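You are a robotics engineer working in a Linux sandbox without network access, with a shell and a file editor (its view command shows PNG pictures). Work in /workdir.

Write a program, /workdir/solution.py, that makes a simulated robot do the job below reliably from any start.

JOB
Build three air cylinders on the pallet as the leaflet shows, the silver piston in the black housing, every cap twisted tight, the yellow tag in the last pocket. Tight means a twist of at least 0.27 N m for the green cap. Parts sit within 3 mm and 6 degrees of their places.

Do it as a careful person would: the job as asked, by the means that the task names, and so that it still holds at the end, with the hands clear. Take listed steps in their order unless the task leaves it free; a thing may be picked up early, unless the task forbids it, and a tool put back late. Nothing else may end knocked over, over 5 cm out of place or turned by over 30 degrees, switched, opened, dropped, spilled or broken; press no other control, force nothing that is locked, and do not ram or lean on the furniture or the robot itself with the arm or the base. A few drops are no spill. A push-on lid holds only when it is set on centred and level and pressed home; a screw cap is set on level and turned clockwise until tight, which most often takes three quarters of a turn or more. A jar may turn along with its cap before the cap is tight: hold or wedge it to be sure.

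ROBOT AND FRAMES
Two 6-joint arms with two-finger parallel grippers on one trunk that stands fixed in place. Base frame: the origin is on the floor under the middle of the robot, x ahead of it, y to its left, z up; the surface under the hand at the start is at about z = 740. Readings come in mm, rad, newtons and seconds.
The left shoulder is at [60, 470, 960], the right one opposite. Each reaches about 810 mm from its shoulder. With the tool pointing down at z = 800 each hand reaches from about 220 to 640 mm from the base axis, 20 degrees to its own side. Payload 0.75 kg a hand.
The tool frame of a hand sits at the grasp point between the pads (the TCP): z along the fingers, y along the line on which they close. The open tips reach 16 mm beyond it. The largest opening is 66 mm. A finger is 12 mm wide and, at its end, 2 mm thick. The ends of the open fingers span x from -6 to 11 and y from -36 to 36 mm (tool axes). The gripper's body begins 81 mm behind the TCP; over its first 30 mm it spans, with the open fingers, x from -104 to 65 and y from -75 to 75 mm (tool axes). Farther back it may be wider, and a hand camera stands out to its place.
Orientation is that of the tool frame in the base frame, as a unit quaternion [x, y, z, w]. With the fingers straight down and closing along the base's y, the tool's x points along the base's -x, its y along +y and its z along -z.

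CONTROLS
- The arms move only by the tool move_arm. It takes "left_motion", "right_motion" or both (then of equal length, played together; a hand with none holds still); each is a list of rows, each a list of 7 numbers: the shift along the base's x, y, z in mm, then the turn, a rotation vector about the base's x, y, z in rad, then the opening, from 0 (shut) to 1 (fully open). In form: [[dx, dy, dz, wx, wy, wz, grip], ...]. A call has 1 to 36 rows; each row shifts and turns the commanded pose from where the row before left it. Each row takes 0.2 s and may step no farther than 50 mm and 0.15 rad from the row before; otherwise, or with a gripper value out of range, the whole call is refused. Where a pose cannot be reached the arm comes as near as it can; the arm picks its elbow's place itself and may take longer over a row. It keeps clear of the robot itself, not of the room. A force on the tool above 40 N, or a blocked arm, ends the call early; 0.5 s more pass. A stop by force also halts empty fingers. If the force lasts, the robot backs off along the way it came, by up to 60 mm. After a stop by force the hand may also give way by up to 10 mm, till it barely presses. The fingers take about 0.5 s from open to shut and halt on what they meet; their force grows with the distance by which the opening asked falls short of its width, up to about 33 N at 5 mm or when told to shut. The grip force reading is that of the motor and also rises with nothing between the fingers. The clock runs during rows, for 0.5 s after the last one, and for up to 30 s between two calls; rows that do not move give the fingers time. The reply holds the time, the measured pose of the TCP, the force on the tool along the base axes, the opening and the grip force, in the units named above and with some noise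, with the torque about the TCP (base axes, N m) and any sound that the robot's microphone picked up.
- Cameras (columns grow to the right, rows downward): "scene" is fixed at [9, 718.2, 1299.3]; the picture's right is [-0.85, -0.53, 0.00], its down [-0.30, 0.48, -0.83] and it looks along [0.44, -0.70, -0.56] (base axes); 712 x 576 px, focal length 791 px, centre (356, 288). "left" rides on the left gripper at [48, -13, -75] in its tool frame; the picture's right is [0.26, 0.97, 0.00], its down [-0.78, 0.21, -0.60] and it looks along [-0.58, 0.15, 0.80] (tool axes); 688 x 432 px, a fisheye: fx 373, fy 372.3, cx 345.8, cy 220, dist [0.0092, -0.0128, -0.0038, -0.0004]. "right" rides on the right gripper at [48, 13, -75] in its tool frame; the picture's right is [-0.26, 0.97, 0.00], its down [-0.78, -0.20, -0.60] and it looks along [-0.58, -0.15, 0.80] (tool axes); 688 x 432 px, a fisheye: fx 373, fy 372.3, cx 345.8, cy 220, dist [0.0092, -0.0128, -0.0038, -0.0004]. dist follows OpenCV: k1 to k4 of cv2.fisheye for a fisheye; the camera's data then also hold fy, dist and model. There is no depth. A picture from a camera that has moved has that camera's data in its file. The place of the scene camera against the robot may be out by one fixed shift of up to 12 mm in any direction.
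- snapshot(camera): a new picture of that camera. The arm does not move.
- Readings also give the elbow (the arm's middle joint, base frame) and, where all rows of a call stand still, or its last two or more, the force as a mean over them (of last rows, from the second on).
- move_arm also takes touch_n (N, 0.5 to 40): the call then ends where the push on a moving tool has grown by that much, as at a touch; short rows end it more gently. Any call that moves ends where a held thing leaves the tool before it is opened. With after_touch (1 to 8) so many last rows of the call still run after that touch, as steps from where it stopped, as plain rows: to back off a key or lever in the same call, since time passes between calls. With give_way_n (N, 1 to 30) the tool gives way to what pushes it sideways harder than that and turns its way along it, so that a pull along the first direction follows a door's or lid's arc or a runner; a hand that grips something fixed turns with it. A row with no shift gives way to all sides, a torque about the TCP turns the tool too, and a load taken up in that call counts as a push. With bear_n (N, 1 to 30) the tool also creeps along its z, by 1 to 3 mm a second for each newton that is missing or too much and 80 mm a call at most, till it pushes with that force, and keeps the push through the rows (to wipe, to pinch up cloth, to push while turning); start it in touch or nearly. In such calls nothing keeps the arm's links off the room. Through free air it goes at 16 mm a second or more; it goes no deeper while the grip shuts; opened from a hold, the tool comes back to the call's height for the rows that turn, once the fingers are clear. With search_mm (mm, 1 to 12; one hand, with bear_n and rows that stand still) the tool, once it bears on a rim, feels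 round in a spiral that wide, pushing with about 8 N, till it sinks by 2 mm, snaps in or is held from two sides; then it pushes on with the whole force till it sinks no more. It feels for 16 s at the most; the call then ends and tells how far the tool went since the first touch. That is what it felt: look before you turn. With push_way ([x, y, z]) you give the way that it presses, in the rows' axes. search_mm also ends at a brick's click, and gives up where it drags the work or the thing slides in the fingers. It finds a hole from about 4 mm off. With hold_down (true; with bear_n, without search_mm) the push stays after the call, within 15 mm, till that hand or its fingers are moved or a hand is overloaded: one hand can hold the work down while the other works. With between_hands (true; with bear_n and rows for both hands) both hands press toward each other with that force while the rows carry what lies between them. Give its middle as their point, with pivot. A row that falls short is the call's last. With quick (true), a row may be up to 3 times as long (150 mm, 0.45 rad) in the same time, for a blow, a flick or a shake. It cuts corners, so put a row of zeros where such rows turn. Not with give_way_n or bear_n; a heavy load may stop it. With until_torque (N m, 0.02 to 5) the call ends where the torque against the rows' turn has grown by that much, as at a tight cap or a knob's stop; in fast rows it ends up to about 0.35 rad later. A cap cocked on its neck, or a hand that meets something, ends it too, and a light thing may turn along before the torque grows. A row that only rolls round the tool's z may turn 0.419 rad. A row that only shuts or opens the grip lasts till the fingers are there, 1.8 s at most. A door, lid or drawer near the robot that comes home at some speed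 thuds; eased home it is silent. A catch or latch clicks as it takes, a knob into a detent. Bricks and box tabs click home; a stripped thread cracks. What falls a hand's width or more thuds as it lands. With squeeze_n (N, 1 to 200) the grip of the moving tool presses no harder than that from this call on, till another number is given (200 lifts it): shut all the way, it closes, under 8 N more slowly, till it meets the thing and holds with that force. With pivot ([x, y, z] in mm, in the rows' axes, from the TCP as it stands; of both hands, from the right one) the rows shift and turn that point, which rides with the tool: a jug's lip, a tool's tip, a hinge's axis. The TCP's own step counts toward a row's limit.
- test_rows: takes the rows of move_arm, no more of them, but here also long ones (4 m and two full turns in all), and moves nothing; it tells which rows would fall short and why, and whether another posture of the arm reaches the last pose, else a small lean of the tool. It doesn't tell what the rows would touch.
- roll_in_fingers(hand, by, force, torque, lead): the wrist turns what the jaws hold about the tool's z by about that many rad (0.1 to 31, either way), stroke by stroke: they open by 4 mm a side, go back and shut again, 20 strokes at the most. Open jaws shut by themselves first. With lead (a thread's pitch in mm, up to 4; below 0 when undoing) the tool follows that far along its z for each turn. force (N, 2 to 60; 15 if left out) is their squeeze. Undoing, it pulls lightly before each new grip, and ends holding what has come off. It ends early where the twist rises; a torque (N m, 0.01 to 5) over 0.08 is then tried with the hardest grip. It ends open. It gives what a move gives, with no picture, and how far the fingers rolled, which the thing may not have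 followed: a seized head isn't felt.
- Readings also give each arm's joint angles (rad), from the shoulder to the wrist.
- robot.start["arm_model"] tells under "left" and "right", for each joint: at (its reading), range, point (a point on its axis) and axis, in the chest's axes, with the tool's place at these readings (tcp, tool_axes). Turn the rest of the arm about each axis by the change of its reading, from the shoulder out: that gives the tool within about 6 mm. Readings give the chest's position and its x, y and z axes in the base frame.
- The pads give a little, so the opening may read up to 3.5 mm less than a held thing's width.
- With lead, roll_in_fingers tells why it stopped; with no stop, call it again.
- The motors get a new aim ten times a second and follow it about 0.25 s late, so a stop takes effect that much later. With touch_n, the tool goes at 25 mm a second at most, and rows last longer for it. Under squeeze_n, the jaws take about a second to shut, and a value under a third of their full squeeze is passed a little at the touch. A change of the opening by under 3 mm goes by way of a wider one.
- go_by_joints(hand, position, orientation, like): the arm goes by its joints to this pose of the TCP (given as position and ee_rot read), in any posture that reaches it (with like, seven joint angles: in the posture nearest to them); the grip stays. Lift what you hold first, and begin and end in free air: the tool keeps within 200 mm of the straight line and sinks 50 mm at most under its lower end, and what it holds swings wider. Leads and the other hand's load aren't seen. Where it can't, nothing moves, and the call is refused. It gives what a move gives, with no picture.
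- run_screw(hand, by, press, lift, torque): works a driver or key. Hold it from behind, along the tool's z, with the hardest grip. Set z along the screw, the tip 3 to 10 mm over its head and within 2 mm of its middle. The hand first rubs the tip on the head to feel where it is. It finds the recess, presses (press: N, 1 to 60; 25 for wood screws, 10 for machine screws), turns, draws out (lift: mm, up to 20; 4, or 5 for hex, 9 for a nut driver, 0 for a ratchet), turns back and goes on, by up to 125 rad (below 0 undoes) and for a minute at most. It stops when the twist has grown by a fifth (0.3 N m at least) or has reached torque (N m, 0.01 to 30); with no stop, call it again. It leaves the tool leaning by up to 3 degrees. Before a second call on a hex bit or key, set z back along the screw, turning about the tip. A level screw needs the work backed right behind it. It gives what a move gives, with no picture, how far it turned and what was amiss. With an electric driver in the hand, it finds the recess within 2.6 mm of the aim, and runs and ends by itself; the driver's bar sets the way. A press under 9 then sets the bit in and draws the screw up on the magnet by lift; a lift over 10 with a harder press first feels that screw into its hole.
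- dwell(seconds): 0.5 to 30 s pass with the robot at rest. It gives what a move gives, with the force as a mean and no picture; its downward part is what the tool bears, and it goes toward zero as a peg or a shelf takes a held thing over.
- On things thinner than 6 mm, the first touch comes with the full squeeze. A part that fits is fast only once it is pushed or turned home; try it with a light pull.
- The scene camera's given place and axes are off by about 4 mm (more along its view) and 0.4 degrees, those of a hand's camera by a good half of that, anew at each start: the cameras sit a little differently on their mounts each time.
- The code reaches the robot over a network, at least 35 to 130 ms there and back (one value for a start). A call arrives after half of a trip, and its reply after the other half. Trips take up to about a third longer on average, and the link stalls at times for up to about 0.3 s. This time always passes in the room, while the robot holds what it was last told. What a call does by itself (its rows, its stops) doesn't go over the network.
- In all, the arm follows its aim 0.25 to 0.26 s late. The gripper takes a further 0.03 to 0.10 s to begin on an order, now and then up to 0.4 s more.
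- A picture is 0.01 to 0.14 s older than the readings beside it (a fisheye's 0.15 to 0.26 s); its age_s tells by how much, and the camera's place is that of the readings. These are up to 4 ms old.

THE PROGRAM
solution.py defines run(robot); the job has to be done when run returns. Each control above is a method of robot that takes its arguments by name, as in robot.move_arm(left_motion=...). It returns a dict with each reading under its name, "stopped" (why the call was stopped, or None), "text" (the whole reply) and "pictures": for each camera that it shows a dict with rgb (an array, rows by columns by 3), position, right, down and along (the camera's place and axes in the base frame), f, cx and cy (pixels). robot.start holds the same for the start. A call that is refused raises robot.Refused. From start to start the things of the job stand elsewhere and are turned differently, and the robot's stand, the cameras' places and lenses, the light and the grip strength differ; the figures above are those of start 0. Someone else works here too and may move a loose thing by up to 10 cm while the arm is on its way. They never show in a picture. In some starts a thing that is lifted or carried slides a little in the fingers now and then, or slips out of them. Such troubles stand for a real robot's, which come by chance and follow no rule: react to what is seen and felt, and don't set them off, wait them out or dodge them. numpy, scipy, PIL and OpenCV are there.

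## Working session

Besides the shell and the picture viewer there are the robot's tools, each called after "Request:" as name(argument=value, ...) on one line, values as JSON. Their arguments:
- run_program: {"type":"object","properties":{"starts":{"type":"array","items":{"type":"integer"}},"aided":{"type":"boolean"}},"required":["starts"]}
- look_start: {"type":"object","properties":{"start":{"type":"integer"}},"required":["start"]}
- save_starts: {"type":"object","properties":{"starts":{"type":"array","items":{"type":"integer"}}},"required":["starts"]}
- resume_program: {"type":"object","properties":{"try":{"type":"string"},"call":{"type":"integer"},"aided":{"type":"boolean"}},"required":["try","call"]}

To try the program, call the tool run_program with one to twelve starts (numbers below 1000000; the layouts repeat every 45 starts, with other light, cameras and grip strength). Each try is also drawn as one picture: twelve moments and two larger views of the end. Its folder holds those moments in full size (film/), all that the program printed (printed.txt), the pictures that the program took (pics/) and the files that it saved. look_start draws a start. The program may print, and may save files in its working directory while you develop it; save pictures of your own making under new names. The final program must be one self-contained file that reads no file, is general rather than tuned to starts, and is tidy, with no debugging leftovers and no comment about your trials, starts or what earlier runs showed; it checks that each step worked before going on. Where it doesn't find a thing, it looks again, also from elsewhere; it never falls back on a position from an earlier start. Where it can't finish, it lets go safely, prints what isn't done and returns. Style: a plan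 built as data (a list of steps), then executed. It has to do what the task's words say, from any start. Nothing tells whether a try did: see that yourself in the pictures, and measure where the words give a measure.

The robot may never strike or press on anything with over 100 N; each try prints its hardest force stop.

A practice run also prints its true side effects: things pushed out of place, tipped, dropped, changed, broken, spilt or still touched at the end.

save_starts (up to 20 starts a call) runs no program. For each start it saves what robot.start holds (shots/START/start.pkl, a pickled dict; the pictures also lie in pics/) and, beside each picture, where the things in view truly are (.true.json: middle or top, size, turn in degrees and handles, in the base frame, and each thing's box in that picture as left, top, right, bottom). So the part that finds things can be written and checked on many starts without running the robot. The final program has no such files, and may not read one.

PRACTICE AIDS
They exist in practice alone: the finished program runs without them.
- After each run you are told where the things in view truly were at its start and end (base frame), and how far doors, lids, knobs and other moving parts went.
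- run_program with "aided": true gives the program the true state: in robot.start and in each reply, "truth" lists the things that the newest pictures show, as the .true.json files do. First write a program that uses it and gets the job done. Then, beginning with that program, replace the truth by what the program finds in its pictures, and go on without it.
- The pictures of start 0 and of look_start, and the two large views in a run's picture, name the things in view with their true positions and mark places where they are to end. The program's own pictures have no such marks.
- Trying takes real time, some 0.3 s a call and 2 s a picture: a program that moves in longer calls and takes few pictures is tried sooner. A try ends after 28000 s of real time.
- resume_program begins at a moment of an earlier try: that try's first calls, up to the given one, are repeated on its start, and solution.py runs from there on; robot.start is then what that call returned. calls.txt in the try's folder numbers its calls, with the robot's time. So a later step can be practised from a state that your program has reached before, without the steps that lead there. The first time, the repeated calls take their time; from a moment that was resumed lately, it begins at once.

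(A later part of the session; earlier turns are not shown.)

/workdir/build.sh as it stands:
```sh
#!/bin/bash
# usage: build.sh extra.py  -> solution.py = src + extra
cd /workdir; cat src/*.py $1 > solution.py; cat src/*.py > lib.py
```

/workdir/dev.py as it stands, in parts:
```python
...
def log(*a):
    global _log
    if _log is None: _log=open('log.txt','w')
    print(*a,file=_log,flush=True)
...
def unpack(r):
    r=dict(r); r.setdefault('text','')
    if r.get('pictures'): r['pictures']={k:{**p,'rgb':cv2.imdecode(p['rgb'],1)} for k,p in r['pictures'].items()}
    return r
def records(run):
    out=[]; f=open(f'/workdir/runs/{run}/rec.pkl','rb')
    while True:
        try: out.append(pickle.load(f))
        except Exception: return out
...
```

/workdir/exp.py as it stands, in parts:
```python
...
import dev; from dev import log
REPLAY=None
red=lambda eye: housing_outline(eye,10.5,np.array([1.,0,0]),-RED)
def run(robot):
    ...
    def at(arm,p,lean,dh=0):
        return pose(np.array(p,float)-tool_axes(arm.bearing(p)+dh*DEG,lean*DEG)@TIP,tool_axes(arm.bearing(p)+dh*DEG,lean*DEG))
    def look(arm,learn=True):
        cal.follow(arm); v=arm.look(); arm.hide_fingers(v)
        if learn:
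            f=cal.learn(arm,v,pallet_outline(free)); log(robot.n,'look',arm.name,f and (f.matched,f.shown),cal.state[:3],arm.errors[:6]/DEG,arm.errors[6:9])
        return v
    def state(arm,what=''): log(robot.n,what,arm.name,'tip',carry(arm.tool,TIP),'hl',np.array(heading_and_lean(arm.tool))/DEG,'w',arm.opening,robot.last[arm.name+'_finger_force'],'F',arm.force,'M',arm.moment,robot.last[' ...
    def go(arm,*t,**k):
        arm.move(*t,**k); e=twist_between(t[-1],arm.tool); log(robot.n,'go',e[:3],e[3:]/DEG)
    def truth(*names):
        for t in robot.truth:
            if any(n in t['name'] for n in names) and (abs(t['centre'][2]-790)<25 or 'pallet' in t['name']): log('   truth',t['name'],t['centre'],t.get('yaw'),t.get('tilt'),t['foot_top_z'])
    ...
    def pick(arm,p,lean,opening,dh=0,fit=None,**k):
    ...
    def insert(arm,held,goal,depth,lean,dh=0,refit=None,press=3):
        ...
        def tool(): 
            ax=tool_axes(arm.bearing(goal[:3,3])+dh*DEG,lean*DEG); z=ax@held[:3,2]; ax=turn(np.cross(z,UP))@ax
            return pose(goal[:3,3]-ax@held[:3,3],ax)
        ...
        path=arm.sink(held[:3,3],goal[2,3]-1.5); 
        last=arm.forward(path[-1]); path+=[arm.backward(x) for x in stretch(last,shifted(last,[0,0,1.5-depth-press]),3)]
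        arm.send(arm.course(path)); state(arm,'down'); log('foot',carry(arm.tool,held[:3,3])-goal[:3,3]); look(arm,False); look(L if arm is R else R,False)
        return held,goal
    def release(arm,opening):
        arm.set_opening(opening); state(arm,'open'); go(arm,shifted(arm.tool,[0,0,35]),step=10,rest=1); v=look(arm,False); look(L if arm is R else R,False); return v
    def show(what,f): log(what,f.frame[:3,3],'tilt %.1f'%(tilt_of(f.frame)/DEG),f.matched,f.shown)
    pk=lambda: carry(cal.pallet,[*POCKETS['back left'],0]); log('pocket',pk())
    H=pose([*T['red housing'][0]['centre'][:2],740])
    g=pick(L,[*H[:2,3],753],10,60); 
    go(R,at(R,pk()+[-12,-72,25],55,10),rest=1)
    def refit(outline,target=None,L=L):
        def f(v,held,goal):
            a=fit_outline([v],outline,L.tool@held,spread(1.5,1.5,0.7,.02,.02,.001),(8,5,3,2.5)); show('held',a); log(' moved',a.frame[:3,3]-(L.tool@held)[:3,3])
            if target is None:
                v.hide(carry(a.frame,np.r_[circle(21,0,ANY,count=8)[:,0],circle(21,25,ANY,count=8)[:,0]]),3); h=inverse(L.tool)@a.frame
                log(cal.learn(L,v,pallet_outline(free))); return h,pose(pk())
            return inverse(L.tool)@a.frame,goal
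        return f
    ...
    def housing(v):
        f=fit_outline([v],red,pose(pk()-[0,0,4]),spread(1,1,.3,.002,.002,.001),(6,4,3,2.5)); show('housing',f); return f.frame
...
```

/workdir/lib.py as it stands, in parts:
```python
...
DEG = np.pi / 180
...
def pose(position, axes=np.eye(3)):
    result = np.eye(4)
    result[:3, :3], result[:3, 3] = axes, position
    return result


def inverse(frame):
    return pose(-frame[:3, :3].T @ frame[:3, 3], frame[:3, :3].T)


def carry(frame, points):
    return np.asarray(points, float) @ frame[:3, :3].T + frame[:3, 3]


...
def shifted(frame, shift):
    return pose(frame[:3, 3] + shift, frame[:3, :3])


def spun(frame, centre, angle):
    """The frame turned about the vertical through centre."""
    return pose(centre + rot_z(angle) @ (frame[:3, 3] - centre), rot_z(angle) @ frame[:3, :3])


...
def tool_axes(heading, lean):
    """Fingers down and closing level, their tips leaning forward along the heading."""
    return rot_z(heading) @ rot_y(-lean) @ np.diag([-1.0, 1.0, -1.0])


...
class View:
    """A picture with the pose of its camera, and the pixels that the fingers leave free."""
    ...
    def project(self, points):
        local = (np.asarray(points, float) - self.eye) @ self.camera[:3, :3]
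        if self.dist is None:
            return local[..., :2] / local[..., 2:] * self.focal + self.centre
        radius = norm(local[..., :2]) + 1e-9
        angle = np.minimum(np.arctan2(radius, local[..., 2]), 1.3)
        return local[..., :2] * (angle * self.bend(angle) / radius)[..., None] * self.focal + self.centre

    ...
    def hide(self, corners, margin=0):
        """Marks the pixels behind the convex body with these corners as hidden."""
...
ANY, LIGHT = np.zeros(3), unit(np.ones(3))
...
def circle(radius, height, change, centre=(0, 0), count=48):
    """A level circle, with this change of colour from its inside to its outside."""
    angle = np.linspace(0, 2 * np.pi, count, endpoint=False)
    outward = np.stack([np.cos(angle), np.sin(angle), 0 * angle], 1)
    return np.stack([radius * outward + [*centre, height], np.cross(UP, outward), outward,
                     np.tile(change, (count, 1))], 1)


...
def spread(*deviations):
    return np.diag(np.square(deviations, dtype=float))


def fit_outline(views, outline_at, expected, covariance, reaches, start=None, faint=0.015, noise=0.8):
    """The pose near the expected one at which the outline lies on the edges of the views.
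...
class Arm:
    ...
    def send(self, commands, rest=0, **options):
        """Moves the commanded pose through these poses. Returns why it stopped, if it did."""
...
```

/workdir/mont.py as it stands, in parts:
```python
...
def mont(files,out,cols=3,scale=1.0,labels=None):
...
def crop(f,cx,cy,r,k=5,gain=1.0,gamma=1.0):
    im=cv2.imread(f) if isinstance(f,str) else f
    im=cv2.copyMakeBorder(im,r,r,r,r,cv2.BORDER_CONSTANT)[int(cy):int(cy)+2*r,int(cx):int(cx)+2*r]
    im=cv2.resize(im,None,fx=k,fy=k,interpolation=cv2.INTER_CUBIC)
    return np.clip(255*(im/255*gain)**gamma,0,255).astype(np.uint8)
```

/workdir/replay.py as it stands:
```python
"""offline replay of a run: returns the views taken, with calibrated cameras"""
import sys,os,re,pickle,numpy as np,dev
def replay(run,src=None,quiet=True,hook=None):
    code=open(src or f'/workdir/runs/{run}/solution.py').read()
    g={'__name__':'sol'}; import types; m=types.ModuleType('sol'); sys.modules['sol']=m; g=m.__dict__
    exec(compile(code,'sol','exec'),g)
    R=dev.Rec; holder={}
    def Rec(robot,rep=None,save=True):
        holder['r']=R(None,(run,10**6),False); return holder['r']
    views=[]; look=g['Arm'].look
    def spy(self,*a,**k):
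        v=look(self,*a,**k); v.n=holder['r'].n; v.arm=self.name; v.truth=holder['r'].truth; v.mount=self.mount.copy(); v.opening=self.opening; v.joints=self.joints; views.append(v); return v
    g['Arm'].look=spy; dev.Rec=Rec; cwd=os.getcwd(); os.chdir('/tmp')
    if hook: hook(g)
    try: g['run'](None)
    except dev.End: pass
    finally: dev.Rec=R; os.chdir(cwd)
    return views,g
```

```bash
cd /workdir; cut -c1-200 runs/010_start11/log.txt
```

```text
1 go [-0.03  0.51 -0.4 ] [-0.06 -0.22  0.07]
2 go [-1.53  2.09 -1.7 ] [-0.22 -0.06 -0.17]
4 go [ 1.1  -3.24 -2.98] [-0.5   0.09  0.2 ]
True [ 48.32  13.76 -73.68]
6 look right (170, 174) [430.01  10.24  -1.57] [-0.93 -0.2   0.13  2.63  0.42 -3.56] [-0.04 -0.96  0.42]
7 go [1.98 2.03 2.17] [ 0.31 -0.36  0.16]
8 look right (178, 180) [430.01  10.22  -1.57] [-0.99 -0.21  0.14  2.71  0.4  -3.84] [-0.04 -0.87  0.35]
9 go [-2.93 -0.32 -1.54] [-0.29  0.1  -0.09]
10 look right (183, 194) [429.99  10.24  -1.57] [-1.   -0.17  0.11  2.74  0.38 -3.72] [ 0.03 -0.94  0.3 ]
11 go [1.07 1.1  2.14] [-0.03 -0.5  -0.22]
13 go [-0.71  1.34 -2.48] [0.62 0.37 0.24]
True [ 48.81  -8.65 -74.35]
15 look left (162, 173) [429.91  10.3   -1.57] [-0.2   0.01  0.03  0.08  0.78 -0.19] [ 0.31 -0.25  1.03]
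16 go [ 0.18 -1.51 -0.39] [-0.12  0.03 -0.15]
17 look left (175, 178) [429.9   10.32  -1.57] [-0.35 -0.    0.01  0.4   0.84 -0.5 ] [ 0.38 -0.37  0.98]
18 go [-1.23 -0.76  0.6 ] [ 0.23 -0.02  0.14]
19 look left (140, 189) [429.82  10.3   -1.57] [-0.33  0.02 -0.05  0.44  0.78 -0.45] [ 0.62 -0.12  0.86]
pocket [464.94  69.66 775.  ]
20 go [-0.06 -1.29  0.69] [-0.13 -0.22 -0.33]
21 look left (126, 126) [429.71  10.32  -1.57] [-0.34  0.05  0.16  0.58  0.63 -0.27] [ 0.97 -0.07  1.52]
22 go [-0.3  -0.42 -0.05] [-0.21 -0.08 -0.03]
line up True 0
pick error [ 0.35 -1.75  1.35]
25 shut left tip [329.38  -7.94 752.88] hl [-60.43  10.13] w 38.4 32.6 F [-5.2  8.6  4. ] M [-0.22 -0.2  -0.02] None
26 go [ 1.12  1.35 -2.35] [0.38 0.23 0.02]
26 lifted left tip [330.05  -6.54 820.65] hl [-60.61   9.56] w 38.4 31.8 F [-0.5 -0.4 -6.4] M [-0.15 -0.21 -0.02] None
28 go [-0.3  -1.58  0.4 ] [-0.45 -0.03 -0.11]
29 go [ 1.83  1.74 -0.37] [ 0.23 -0.15  0.05]
held [466.84  72.23 799.05] tilt 0.4 94 161
 moved [ 0.26  0.68 -0.6 ]
Fit(frame=array([[  0.  ,   1.  ,   0.  , 429.94],
       [ -1.  ,   0.  ,  -0.  ,  10.68],
       [ -0.  ,  -0.  ,   1.  , 774.22],
       [  0.  ,   0.  ,   0.  ,   1.  ]]), covariance=array([[ 0.01, -0.  , -0.  , -0.  ,  0.  ,  0.  ],
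       [-0.  ,  0.01,  0.02,  0.  , -0.  , -0.  ],
       [-0.  ,  0.02,  0.04,  0.  , -0.  ,  0.  ],
       [-0.  ,  0.  ,  0.  ,  0.  ,  0.  ,  0.  ],
       [ 0.  , -0.  , -0.  ,  0.  ,  0.  , -0.  ],
       [ 0.  , -0.  ,  0.  ,  0.  , -0.  ,  0.  ]]), matched=46, shown=72)
31 go [-0.33  0.57 -0.2 ] [ 0.1  -0.19 -0.04]
line up False 7
40 down left tip [465.5   68.51 784.7 ] hl [-44.72  10.73] w 38.4 32.9 F [0.5 0.4 6. ] M [0.17 0.22 0.01] None
foot [ 0.84 -0.85 -3.78]
   truth red housing [465.0, 69.0, 783.0] 29.0 0 [771.0, 796.0]
43 open left tip [465.63  68.5  784.79] hl [-44.71  10.84] w 55.2 0.0 F [-1.6  1.5 -0.3] M [-0.12 -0.01  0.03] None
44 go [-0.38  0.11 -1.12] [ 0.33  0.25 -0.04]
   truth assembly pallet [430.0, 10.0, 757.0] -90.0 0 [740.0, 775.0]
   truth red housing [465.0, 69.0, 783.0] 29.0 0 [771.0, 796.0]
housing [465.21  69.   771.03] tilt 0.0 152 194
[525. -48. 740.]
47 go [ 2.13 -1.86  2.22] [-0.52 -0.42  0.04]
48 go [-0.81  1.89 -0.48] [ 0.43 -0.01  0.25]
49 go [ 1.02 -0.24 -0.93] [-0.05 -0.01 -0.11]
50 look right None [429.68  10.34  -1.57] [-0.96 -0.19  0.15  2.73  0.37 -3.9 ] [ 0.22 -1.2   0.35]
51 go [ 0.27 -0.94  0.97] [-0.17  0.23 -0.23]
line up True 5
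pick error [-0.15 -0.36 -0.34]
59 shut right tip [524.87 -48.96 753.54] hl [41.9  26.64] w 6.7 33.6 F [-10.  -10.1   4.3] M [ 0.14 -0.22  0.05] None
60 go [ 0.93 -1.58  0.63] [ 0.   -0.19 -0.08]
60 lifted right tip [525.99 -49.58 825.64] hl [42.13 27.14] w 6.7 33.1 F [ 3.   2.5 -5.3] M [ 0.24 -0.09  0.01] None
62 go [-0.36 -0.23  0.51] [-0.12  0.23  0.24]
63 go [-3.3   2.67 -1.  ] [0.23 0.01 0.13]
held [462.74  71.65 818.58] tilt 0.2 27 27
 moved [ 0.85 -0.15  0.53]
65 go [-0.2  -0.22 -1.51] [-0.34  0.13 -0.07]
line up True 0
67 down right tip [466.83  70.57 807.18] hl [53.02 27.56] w 6.7 32.8 F [ -7.7 -10.9   9.9] M [-0.17  0.2  -0.06] None
foot [2.59 2.52 0.16]
   truth red housing [466.0, 70.0, 783.0] 29.0 1 [771.0, 796.0]
   truth black piston [467.0, 70.0, 804.0] -87.0 1 [794.0, 815.0]
70 open right tip [467.09  71.18 807.8 ] hl [52.92 27.72] w 16.5 0.0 F [5.4 8.7 0.1] M [-0.27  0.09  0.04] None
71 go [ 0.28 -0.41  1.61] [-0.13  0.11  0.17]
   truth red housing [466.0, 70.0, 783.0] 29.0 0 [771.0, 796.0]
   truth black piston [466.0, 70.0, 784.0] -90.0 0 [774.0, 795.0]
housing [466.14  70.62 771.  ] tilt 0.0 148 169
74 go [1.98 2.34 1.79] [ 0.37 -0.3  -0.35]
[541. 112. 740.]
75 go [-2.39  1.61 -1.25] [ 0.12  0.11 -0.1 ]
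76 look left None [429.68  10.34  -1.57] [-0.32  0.02  0.21  0.68  0.62 -0.35] [ 1.06 -0.17  1.59]
77 go [-0.53  0.67 -0.07] [0.13 0.04 0.  ]
line up True 1
pick error [-0.43  0.05 -0.29]
81 shut left tip [540.88 112.48 751.61] hl [-36.83  10.08] w 14.0 32.6 F [-5.7  4.8  2.4] M [-0.01  0.12  0.03] None
82 go [ 0.67 -0.28  2.76] [ 0.04 -0.08 -0.02]
82 lifted left tip [541.69 111.73 824.76] hl [-36.68  10.04] w 14.0 32.7 F [ 1.8 -1.4 -5.5] M [-0.11 -0.16  0.  ] None
84 go [-1.28 -0.97 -0.85] [-0.02 -0.08  0.15]
86 go [ 0.8  -1.16  0.75] [0.16 0.07 0.28]
line up True 4
92 down left tip [466.56  71.69 798.13] hl [-44.37   9.61] w 14.0 32.7 F [-1.1  1.2  2.2] M [0.15 0.13 0.03] None
foot [ 0.35  0.58 -7.47]
   truth red housing [466.0, 70.0, 783.0] 29.0 0 [771.0, 796.0]
   truth bronze spring [467.0, 71.0, 795.0] 98.0 1 [787.0, 804.0]
   truth black piston [466.0, 70.0, 784.0] -90.0 0 [774.0, 795.0]
95 open left tip [466.61  71.76 797.85] hl [-44.38   9.55] w 21.5 0.0 F [-2.8  2.5  2.6] M [-0.12 -0.07  0.07] None
96 go [-0.88  0.8   0.47] [ 0.1  -0.02  0.  ]
   truth red housing [466.0, 70.0, 783.0] 28.0 0 [771.0, 796.0]
   truth bronze spring [468.0, 72.0, 786.0] 95.0 0 [778.0, 795.0]
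   truth black piston [466.0, 71.0, 784.0] -93.0 0 [774.0, 795.0]
housing [466.32  70.27 771.01] tilt 0.0 165 190
```

```bash
cd /workdir && cat > show.py <<'E'
"""show.py run n1 n2 ... : montage of the pictures taken by these calls"""
import sys,dev,numpy as np; from mont import *
def pics(run,ns):
    R=dev.records(run); out=[]
    for n in ns:
        r=dev.unpack(R[n][2]); out+=[(f'{n} {k}',p['rgb'][...,::-1].copy()) for k,p in r.get('pictures',{}).items()]
    return out
if __name__=='__main__':
    a=sys.argv[2:]; z=a[0]=='z'; a=a[z:]
    P=pics(sys.argv[1],[int(x) for x in a])
    if z: mont([crop(p,340,135,125,2,1.15,0.75) for l,p in P],'v/a.png',3,1,[l for l,p in P])
    else: mont([p for l,p in P],'v/a.png',2 if len(P)<7 else 3,1 if len(P)<7 else 0.75,[l for l,p in P])
E
python3 -c "
import dev
print([(i,r[1]['camera'][0]) for i,r in enumerate(dev.records('010_start11')) if r[0]=='snapshot'])"; python3 show.py 010_start11 z 50 58 61 64 66 68 72 76 80 83 85 91; cp v/a.png v/b.png;  python3 show.py 010_start11 z 93 97 27 30 39 41
```

```text
[(3, 'r'), (5, 'r'), (6, 'r'), (8, 'r'), (10, 'r'), (12, 'l'), (14, 'l'), (15, 'l'), (17, 'l'), (19, 'l'), (21, 'l'), (24, 'l'), (27, 'l'), (30, 'l'), (39, 'l'), (41, 'l'), (42, 'r'), (45, 'l'), (46, 'r'), (50, 'r'), (58, 'r'), (61, 'r'), (64, 'r'), (66, 'r'), (68, 'r'), (69, 'l'), (72, 'r'), (73, 'l'), (76, 'l'), (80, 'l'), (83, 'l'), (85, 'l'), (91, 'l'), (93, 'l'), (94, 'r'), (97, 'l'), (98, 'r')]
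```

View /workdir/v/b.png

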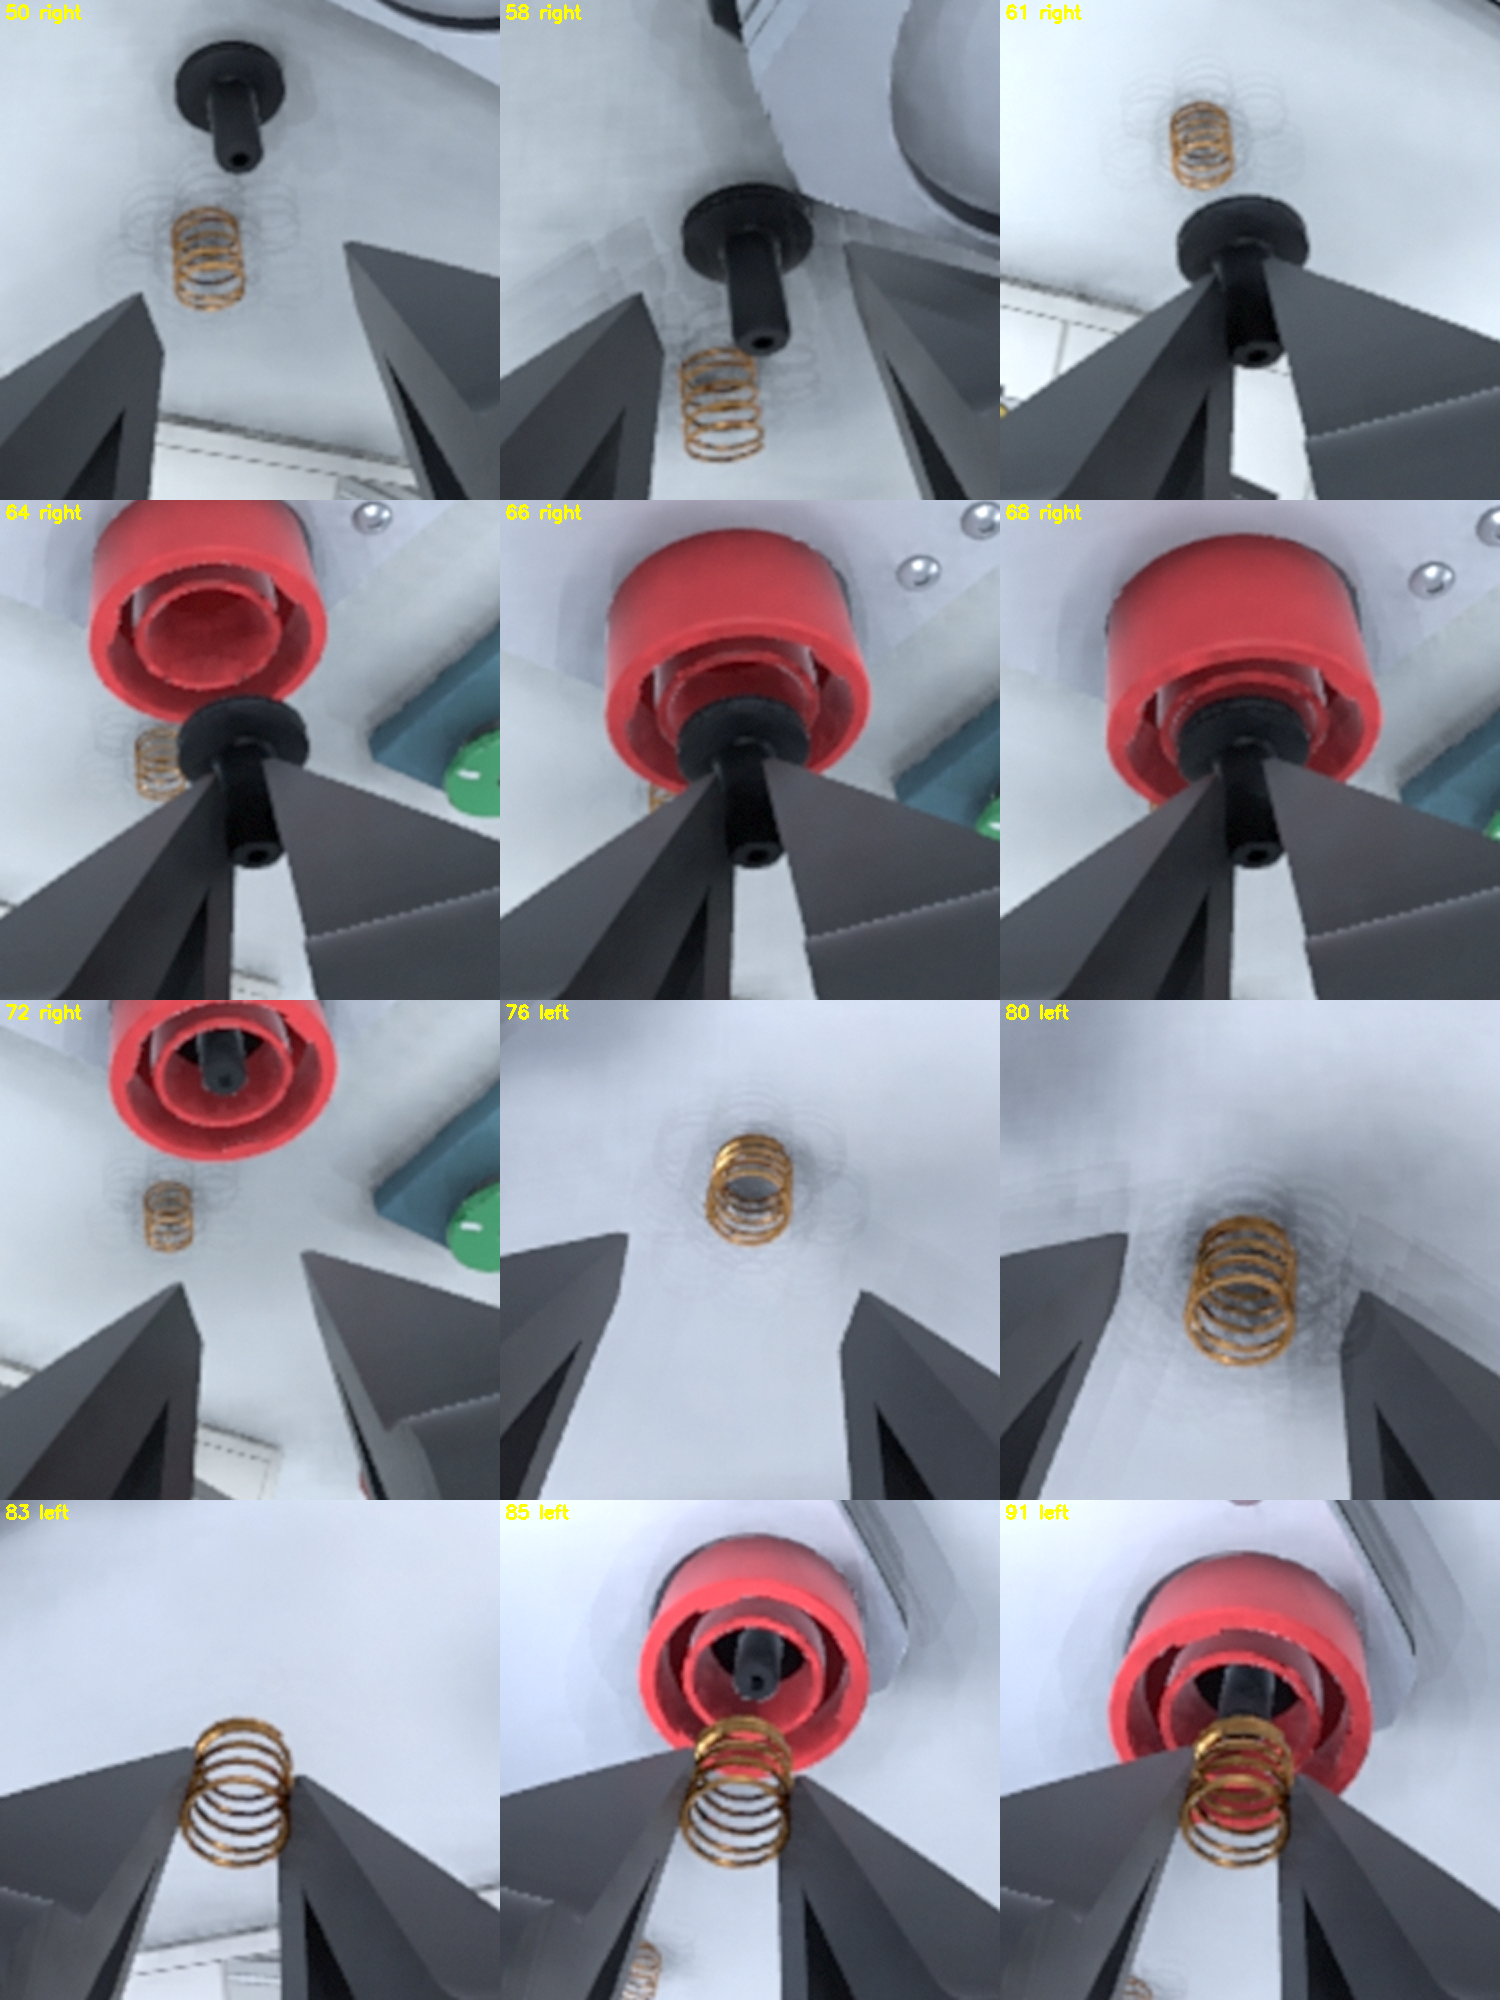

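View /workdir/v/a.png

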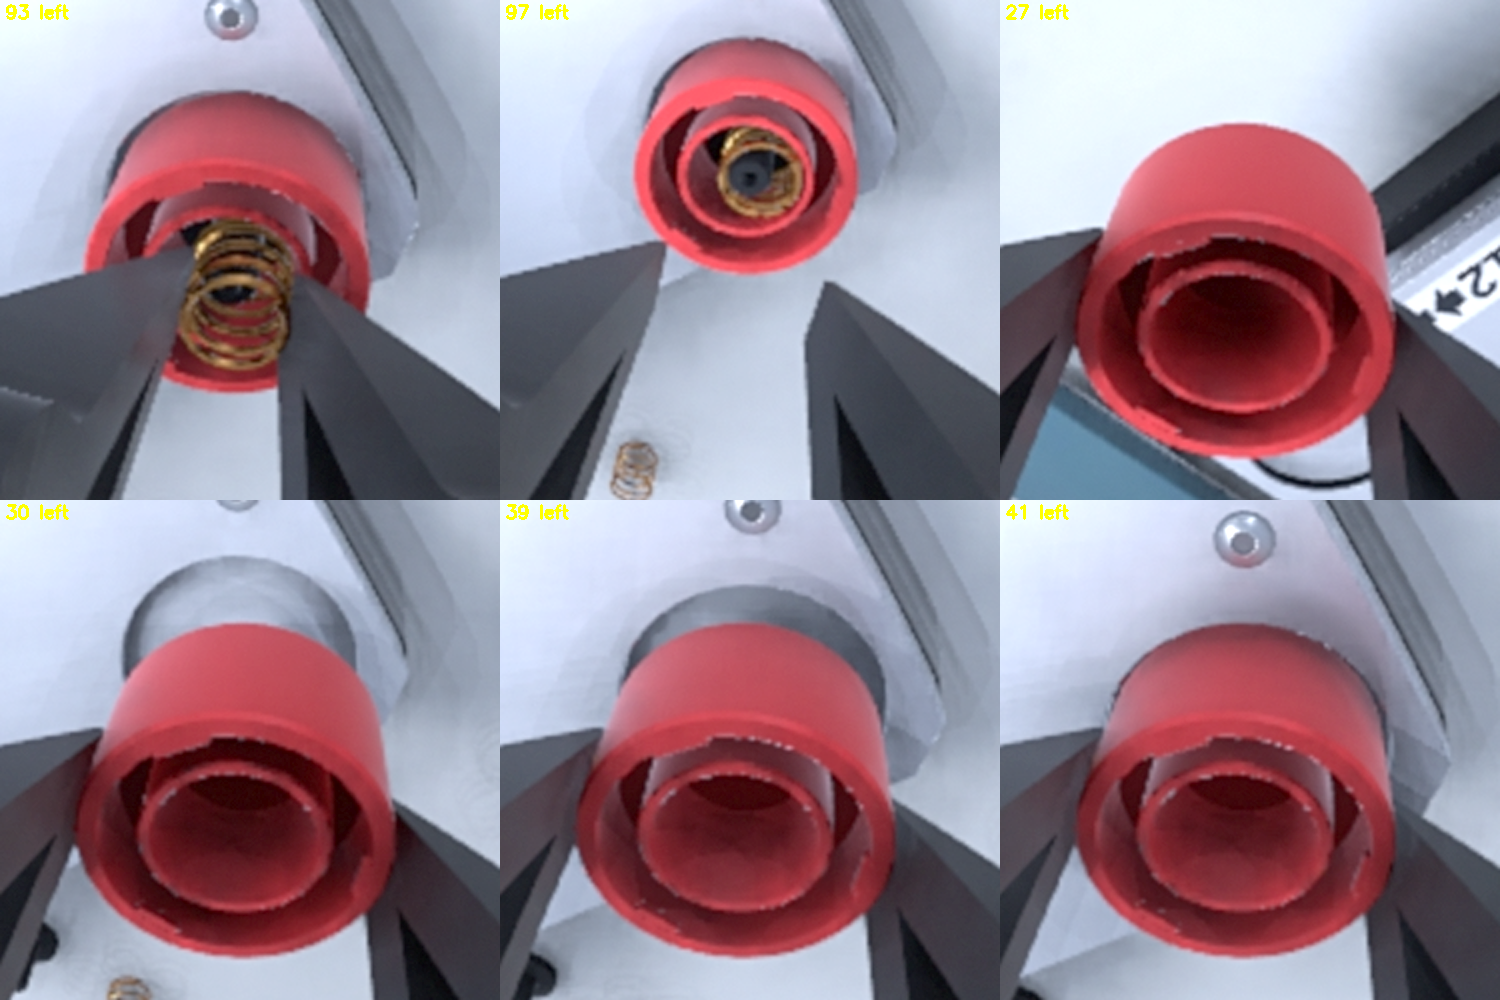

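```bash
cd /workdir && python3 - <<'E'
from show import *
P=pics('010_start11',[69,73,42,98])
ims=[np.clip(255*(p/255)**0.55,0,255).astype(np.uint8) for l,p in P]
ims+=[crop('runs/007_start11/film/'+sorted(__import__('os').listdir('runs/007_start11/film'))[k],cx,cy,108,2,1,0.55) for k,cx,cy in((0,350,250),(1,470,280))]
mont(ims,'v/a.png',2,1,[l for l,p in P]+['',''])
E
ls runs/007_start11/film
```

```text
00_0s.png
01_13s.png
02_21s.png
03_34s.png
04_40s.png
05_50s.png
06_55s.png
07_67s.png
08_72s.png
09_84s.png
10_89s.png
11_96s.png
```

View /workdir/v/a.png

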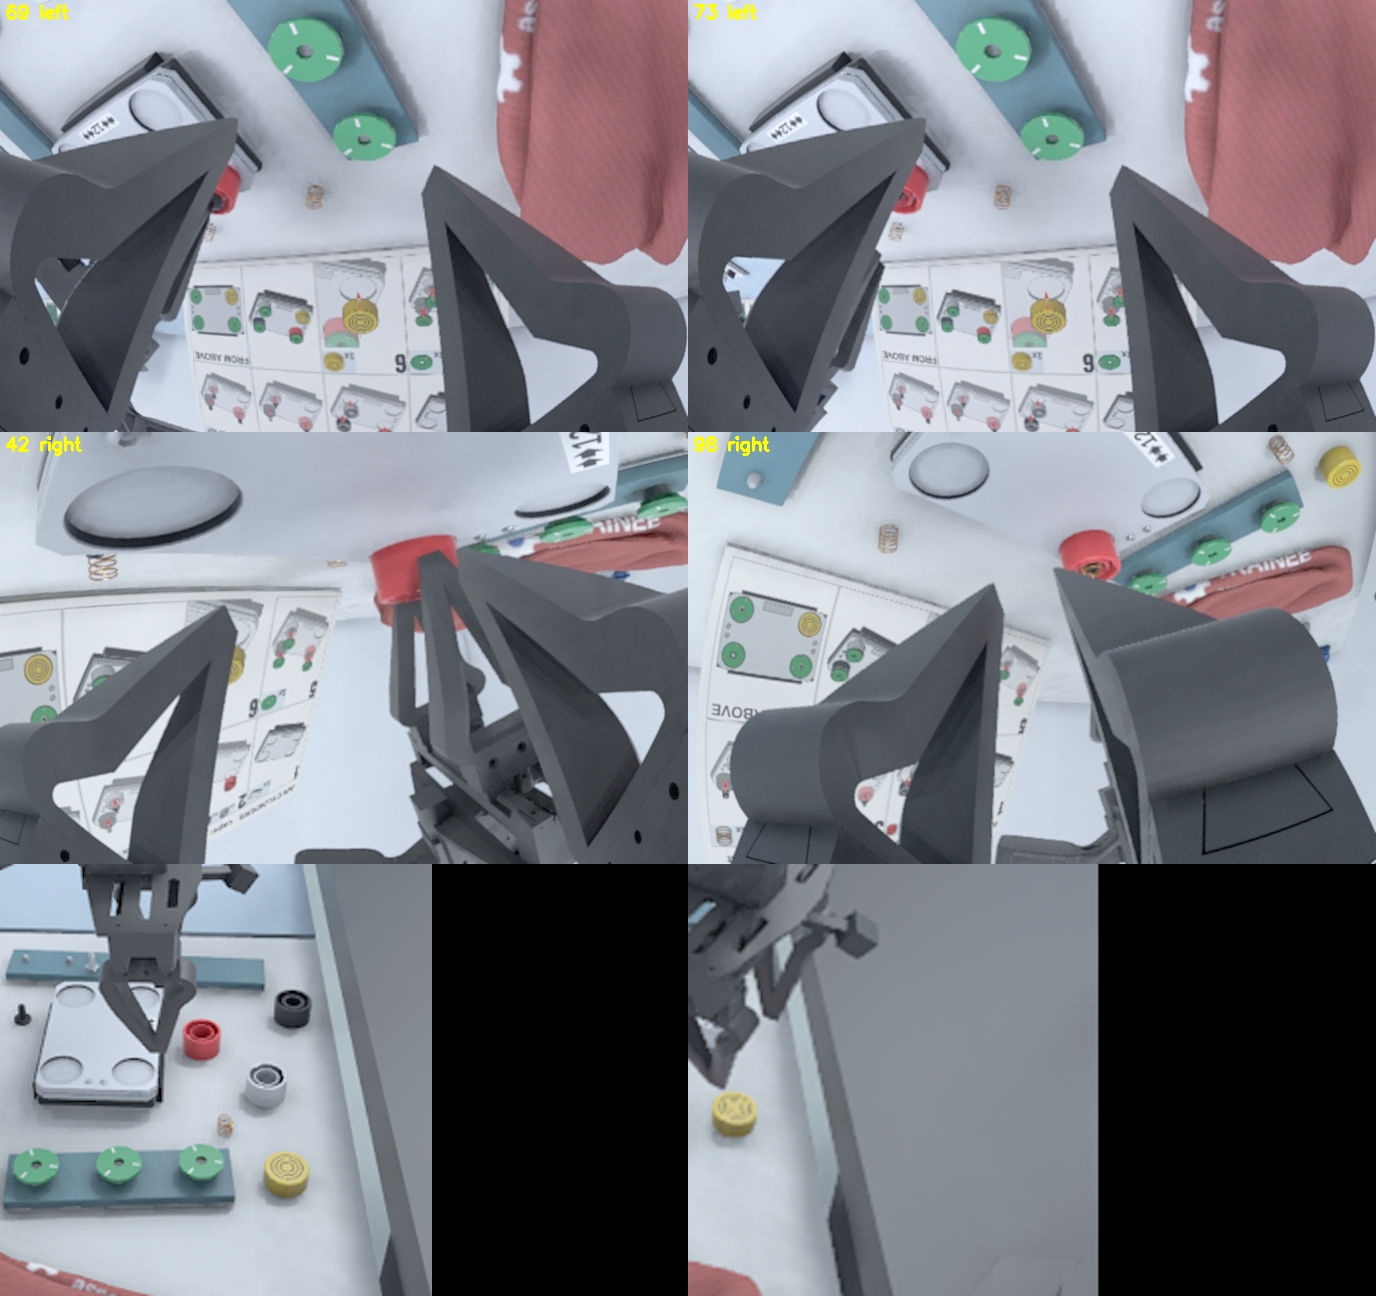

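```bash
cd /workdir && head -24 runs/010_start11/calls.txt | cut -c1-120; tail -3 runs/010_start11/calls.txt | cut -c1-120; cp exp.py exp10.py; python3 - <<'E'
s=open('exp.py').read()
i=s.index("    H=pose([*T['red housing']")
s=s[:i].replace("REPLAY=None","REPLAY=('010_start11',19)")+'''    R.grip=1.0
    go(L,at(L,[400,250,900],0))
    # right camera looks level along +y at the left hand
    ax=tool_axes(65*DEG,55*DEG); go(R,pose([330,-20,950],tool_axes(65*DEG,30*DEG)),pose([345,40,960],ax),rest=1)
    for h in(-115,-70,-25,20,65):
        go(L,pose([400,250,880],tool_axes(h*DEG,0)),rest=1); look(R,False); robot.snapshot(camera='scene'); log('tool',L.tool.tolist())
'''
open('exp.py','w').write(s)
E
./build.sh exp.py
```

```text
1 2.3 s move_arm
2 4.7 s move_arm
3 4.8 s snapshot
4 7.8 s move_arm
5 7.8 s snapshot
6 7.9 s snapshot
7 10.4 s move_arm
8 10.5 s snapshot
9 13.6 s move_arm
10 13.6 s snapshot
11 15.9 s move_arm
12 16.0 s snapshot
13 18.8 s move_arm
14 18.9 s snapshot
15 19.0 s snapshot
16 21.5 s move_arm
17 21.6 s snapshot
18 24.7 s move_arm
19 24.7 s snapshot
20 27.4 s move_arm
21 27.5 s snapshot
22 28.8 s move_arm
23 30.1 s move_arm
24 30.2 s snapshot
96 121.2 s move_arm
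97 121.3 s snapshot
98 121.4 s snapshot
```

Request:
resume_program(try="010_start11", call=19, aided=true)

```text
start 11: the program ran to its end; ended at 46 s after 17 calls; force stops 0; side effects: none; picture: runs/011_start11/film.png
truly, at the start (base frame, mm): assembly pallet middle [430.0, 10.0, 757.0], turned -90.0 degrees; red housing middle [329.0, -8.0, 752.0], turned 13.0 degrees; black piston middle [387.0, -200.0, 750.0], turned 124.0 degrees; bronze spring middle [541.0, 112.0, 748.0], turned 105.0 degrees; black housing middle [229.0, -65.0, 752.0], turned -88.0 degrees; silver piston middle [456.0, -130.0, 764.0], turned 48.0 degrees; bronze spring middle [562.0, -35.0, 748.0], turned 103.0 degrees; silver housing middle [265.0, 58.0, 752.0], turned -74.0 degrees; black piston middle [525.0, -48.0, 750.0], turned -96.0 degrees; bronze spring middle [306.0, 112.0, 748.0], turned 174.0 degrees; yellow data tag middle [253.0, 171.0, 749.0], turned -92.0 degrees; green cap middle [329.0, 176.0, 765.0], turned -86.0 degrees; green cap middle [401.0, 181.0, 765.0], turned -86.0 degrees; green cap middle [473.0, 187.0, 765.0], turned -86.0 degrees; cap holder middle [401.0, 181.0, 752.0], turned -86.0 degrees; red t-shirt middle [483.0, 368.0, 764.0]
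truly, at the end (base frame, mm): assembly pallet middle [430.0, 10.0, 757.0], turned -90.0 degrees; red housing middle [329.0, -8.0, 752.0], turned 13.0 degrees; black piston middle [387.0, -200.0, 750.0], turned 124.0 degrees; bronze spring middle [541.0, 112.0, 748.0], turned 105.0 degrees; black housing middle [229.0, -65.0, 752.0], turned -88.0 degrees; silver piston middle [456.0, -130.0, 764.0], turned 48.0 degrees; bronze spring middle [562.0, -35.0, 748.0], turned 103.0 degrees; silver housing middle [265.0, 58.0, 752.0], turned -74.0 degrees; black piston middle [525.0, -48.0, 750.0], turned -96.0 degrees; bronze spring middle [306.0, 112.0, 748.0], turned 174.0 degrees; yellow data tag middle [253.0, 171.0, 749.0], turned -92.0 degrees; green cap middle [329.0, 176.0, 765.0], turned -86.0 degrees; green cap middle [401.0, 181.0, 765.0], turned -86.0 degrees; green cap middle [473.0, 187.0, 765.0], turned -86.0 degrees; cap holder middle [401.0, 181.0, 752.0], turned -86.0 degrees; red t-shirt middle [483.0, 368.0, 764.0]
```

```bash
cd /workdir; cat > an18.py <<'E'
from lib import *
from show import *
import re
R=dev.records('011_start11'); tools=[np.array(eval(l[5:])) for l in open('runs/011_start11/log.txt') if l.startswith('tool')]
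from replay import replay
views,g=replay('011_start11'); rv=views[-5:]
sv=[View(dev.unpack(r[2])['pictures']['scene']) for r in R if r[0]=='snapshot' and r[1]['camera']=='scene']
def plane(v,T,axis,k=1.6):
    # picture on the tool's plane through its z
    u=np.arange(-130,130,1/k); z=np.arange(-260,40,1/k); U,Z=np.meshgrid(u,z); P=np.stack([U*(axis==0),U*(axis==1),Z],-1)
    im=cv2.remap(v.rgb[...,::-1].copy(),v.project(carry(T,P)).astype(np.float32),None,cv2.INTER_CUBIC); im=np.clip(255*(im/255)**0.55,0,255).astype(np.uint8)
    for a in range(-120,130,20):
        for b in range(-260,40,20): cv2.circle(im,(int((a+130)*k),int((b+260)*k)),2 if a%100==0 or b%100==0 else 1,(0,255,255) if a and b else (0,0,255),-1)
    return im
ims=[];lab=[]
for vs in(rv,sv):
  for v,T in zip(vs,tools):
    e=carry(inverse(T),v.eye); ax=0 if abs(e[1])>abs(e[0]) else 1
    if min(abs(e[:2]))/max(abs(e[:2]))<0.75: ims.append(plane(v,T,ax)); lab.append('xy'[ax]+str(e.round().astype(int)))
mont(ims,'v/a.png',4,1,lab)
E
python3 an18.py
```

```text
(no output)
```

View /workdir/v/a.png

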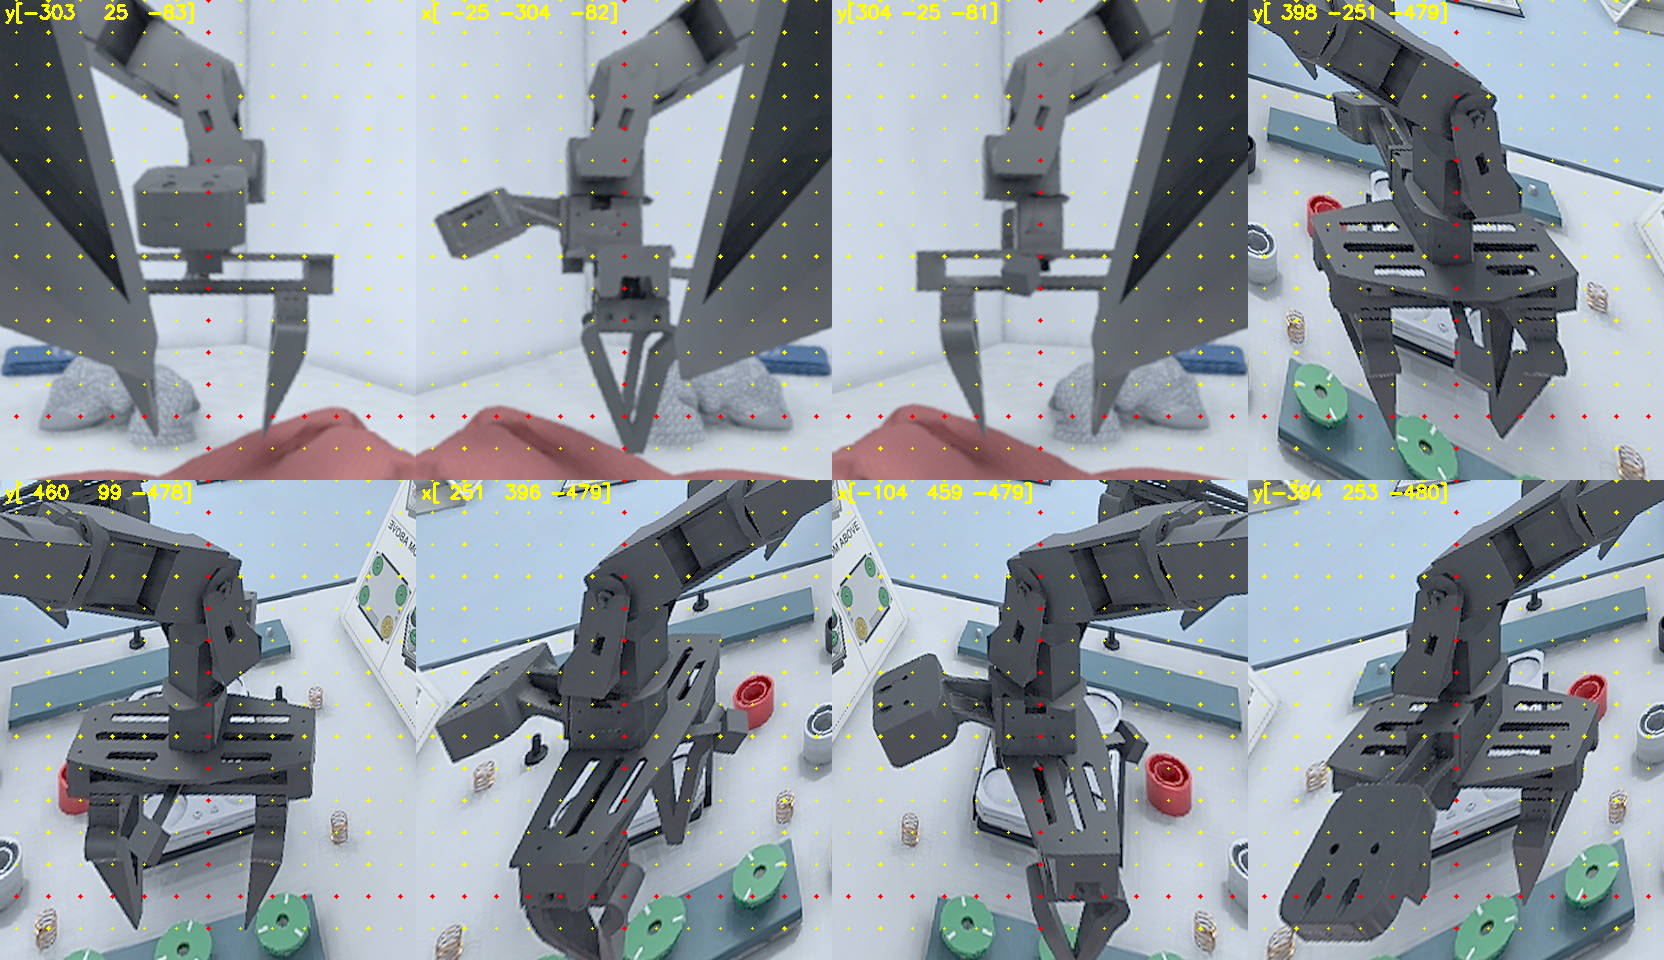

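```bash
cd /workdir && cp exp10.py exp.py && sed -i "s/REPLAY=None/REPLAY=('010_start11',98)/" exp.py && cat >> exp.py <<'E'
    go(R,at(R,[380,-260,900],10))
    C=pose([*T['green cap'][0]['centre'][:2],761])
    def capfit(v):
        f=fit_outline([v],cap_outline,C,spread(1,1,.3,.002,.002,.001),(6,4,3,2.5)); show('cap',f); C[:]=f.frame; return C[:3,3]+[0,0,5.7]
    g=pick(L,C[:3,3]+[0,0,5.7],0,56,dh=-16,fit=capfit)
    def both(v,held,goal):
        held,goal=refit(cap_outline,1)(v,held,goal); v.hide(carry(L.tool@held,np.r_[circle(21,4,ANY,count=12)[:,0],circle(21,8,ANY,count=12)[:,0]]),3)
        return held,shifted(housing(v),[0,0,25])
    held,goal=insert(L,inverse(g)@C,shifted(H,[0,0,25]),4.4,0,dh=35,refit=both,press=8); truth('cap','red','piston','spring'); log(robot.truth)
    c=goal[:3,3]
    for i in range(12):
        L.send([spun(L.command,c,-5*DEG*k) for k in(1,2)]); state(L,'twist'); log(robot.last['text'][-200:] if 'ound' in robot.last['text'] else '')
        look(L,False); truth('red','cap')
    release(L,55); truth('cap','red','piston','spring','pallet')
E
./build.sh exp.py
```

```text
(no output)
```

Request:
resume_program(try="010_start11", call=98, aided=true)

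```text
start 11: the program ran to its end; ended at 171 s after 48 calls; force stops 0; side effects: ac red is still touched; picture: runs/012_start11/film.png
truly, at the start (base frame, mm): assembly pallet middle [430.0, 10.0, 757.0], turned -90.0 degrees; red housing middle [329.0, -8.0, 752.0], turned 13.0 degrees; black piston middle [387.0, -200.0, 750.0], turned 124.0 degrees; bronze spring middle [541.0, 112.0, 748.0], turned 105.0 degrees; black housing middle [229.0, -65.0, 752.0], turned -88.0 degrees; silver piston middle [456.0, -130.0, 764.0], turned 48.0 degrees; bronze spring middle [562.0, -35.0, 748.0], turned 103.0 degrees; silver housing middle [265.0, 58.0, 752.0], turned -74.0 degrees; black piston middle [525.0, -48.0, 750.0], turned -96.0 degrees; bronze spring middle [306.0, 112.0, 748.0], turned 174.0 degrees; yellow data tag middle [253.0, 171.0, 749.0], turned -92.0 degrees; green cap middle [329.0, 176.0, 765.0], turned -86.0 degrees; green cap middle [401.0, 181.0, 765.0], turned -86.0 degrees; green cap middle [473.0, 187.0, 765.0], turned -86.0 degrees; cap holder middle [401.0, 181.0, 752.0], turned -86.0 degrees; red t-shirt middle [483.0, 368.0, 764.0]
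truly, at the end (base frame, mm): assembly pallet middle [430.0, 10.0, 757.0], turned -90.0 degrees; red housing middle [381.0, -263.0, 892.0], turned 9.0 degrees; black piston middle [387.0, -200.0, 750.0], turned 124.0 degrees; bronze spring middle [458.0, 72.0, 779.0], turned -5.0 degrees; black housing middle [229.0, -65.0, 752.0], turned -88.0 degrees; silver piston middle [456.0, -130.0, 764.0], turned 48.0 degrees; bronze spring middle [562.0, -35.0, 748.0], turned 103.0 degrees; silver housing middle [265.0, 58.0, 752.0], turned -74.0 degrees; black piston middle [381.0, -264.0, 893.0], turned -112.0 degrees; bronze spring middle [306.0, 112.0, 748.0], turned 174.0 degrees; yellow data tag middle [253.0, 171.0, 749.0], turned -92.0 degrees; green cap middle [456.0, 81.0, 786.0], turned -154.0 degrees; green cap middle [401.0, 181.0, 765.0], turned -86.0 degrees; green cap middle [473.0, 187.0, 765.0], turned -86.0 degrees; cap holder middle [401.0, 181.0, 752.0], turned -86.0 degrees; piston holder middle [406.0, -139.0, 750.0], turned -92.0 degrees
```

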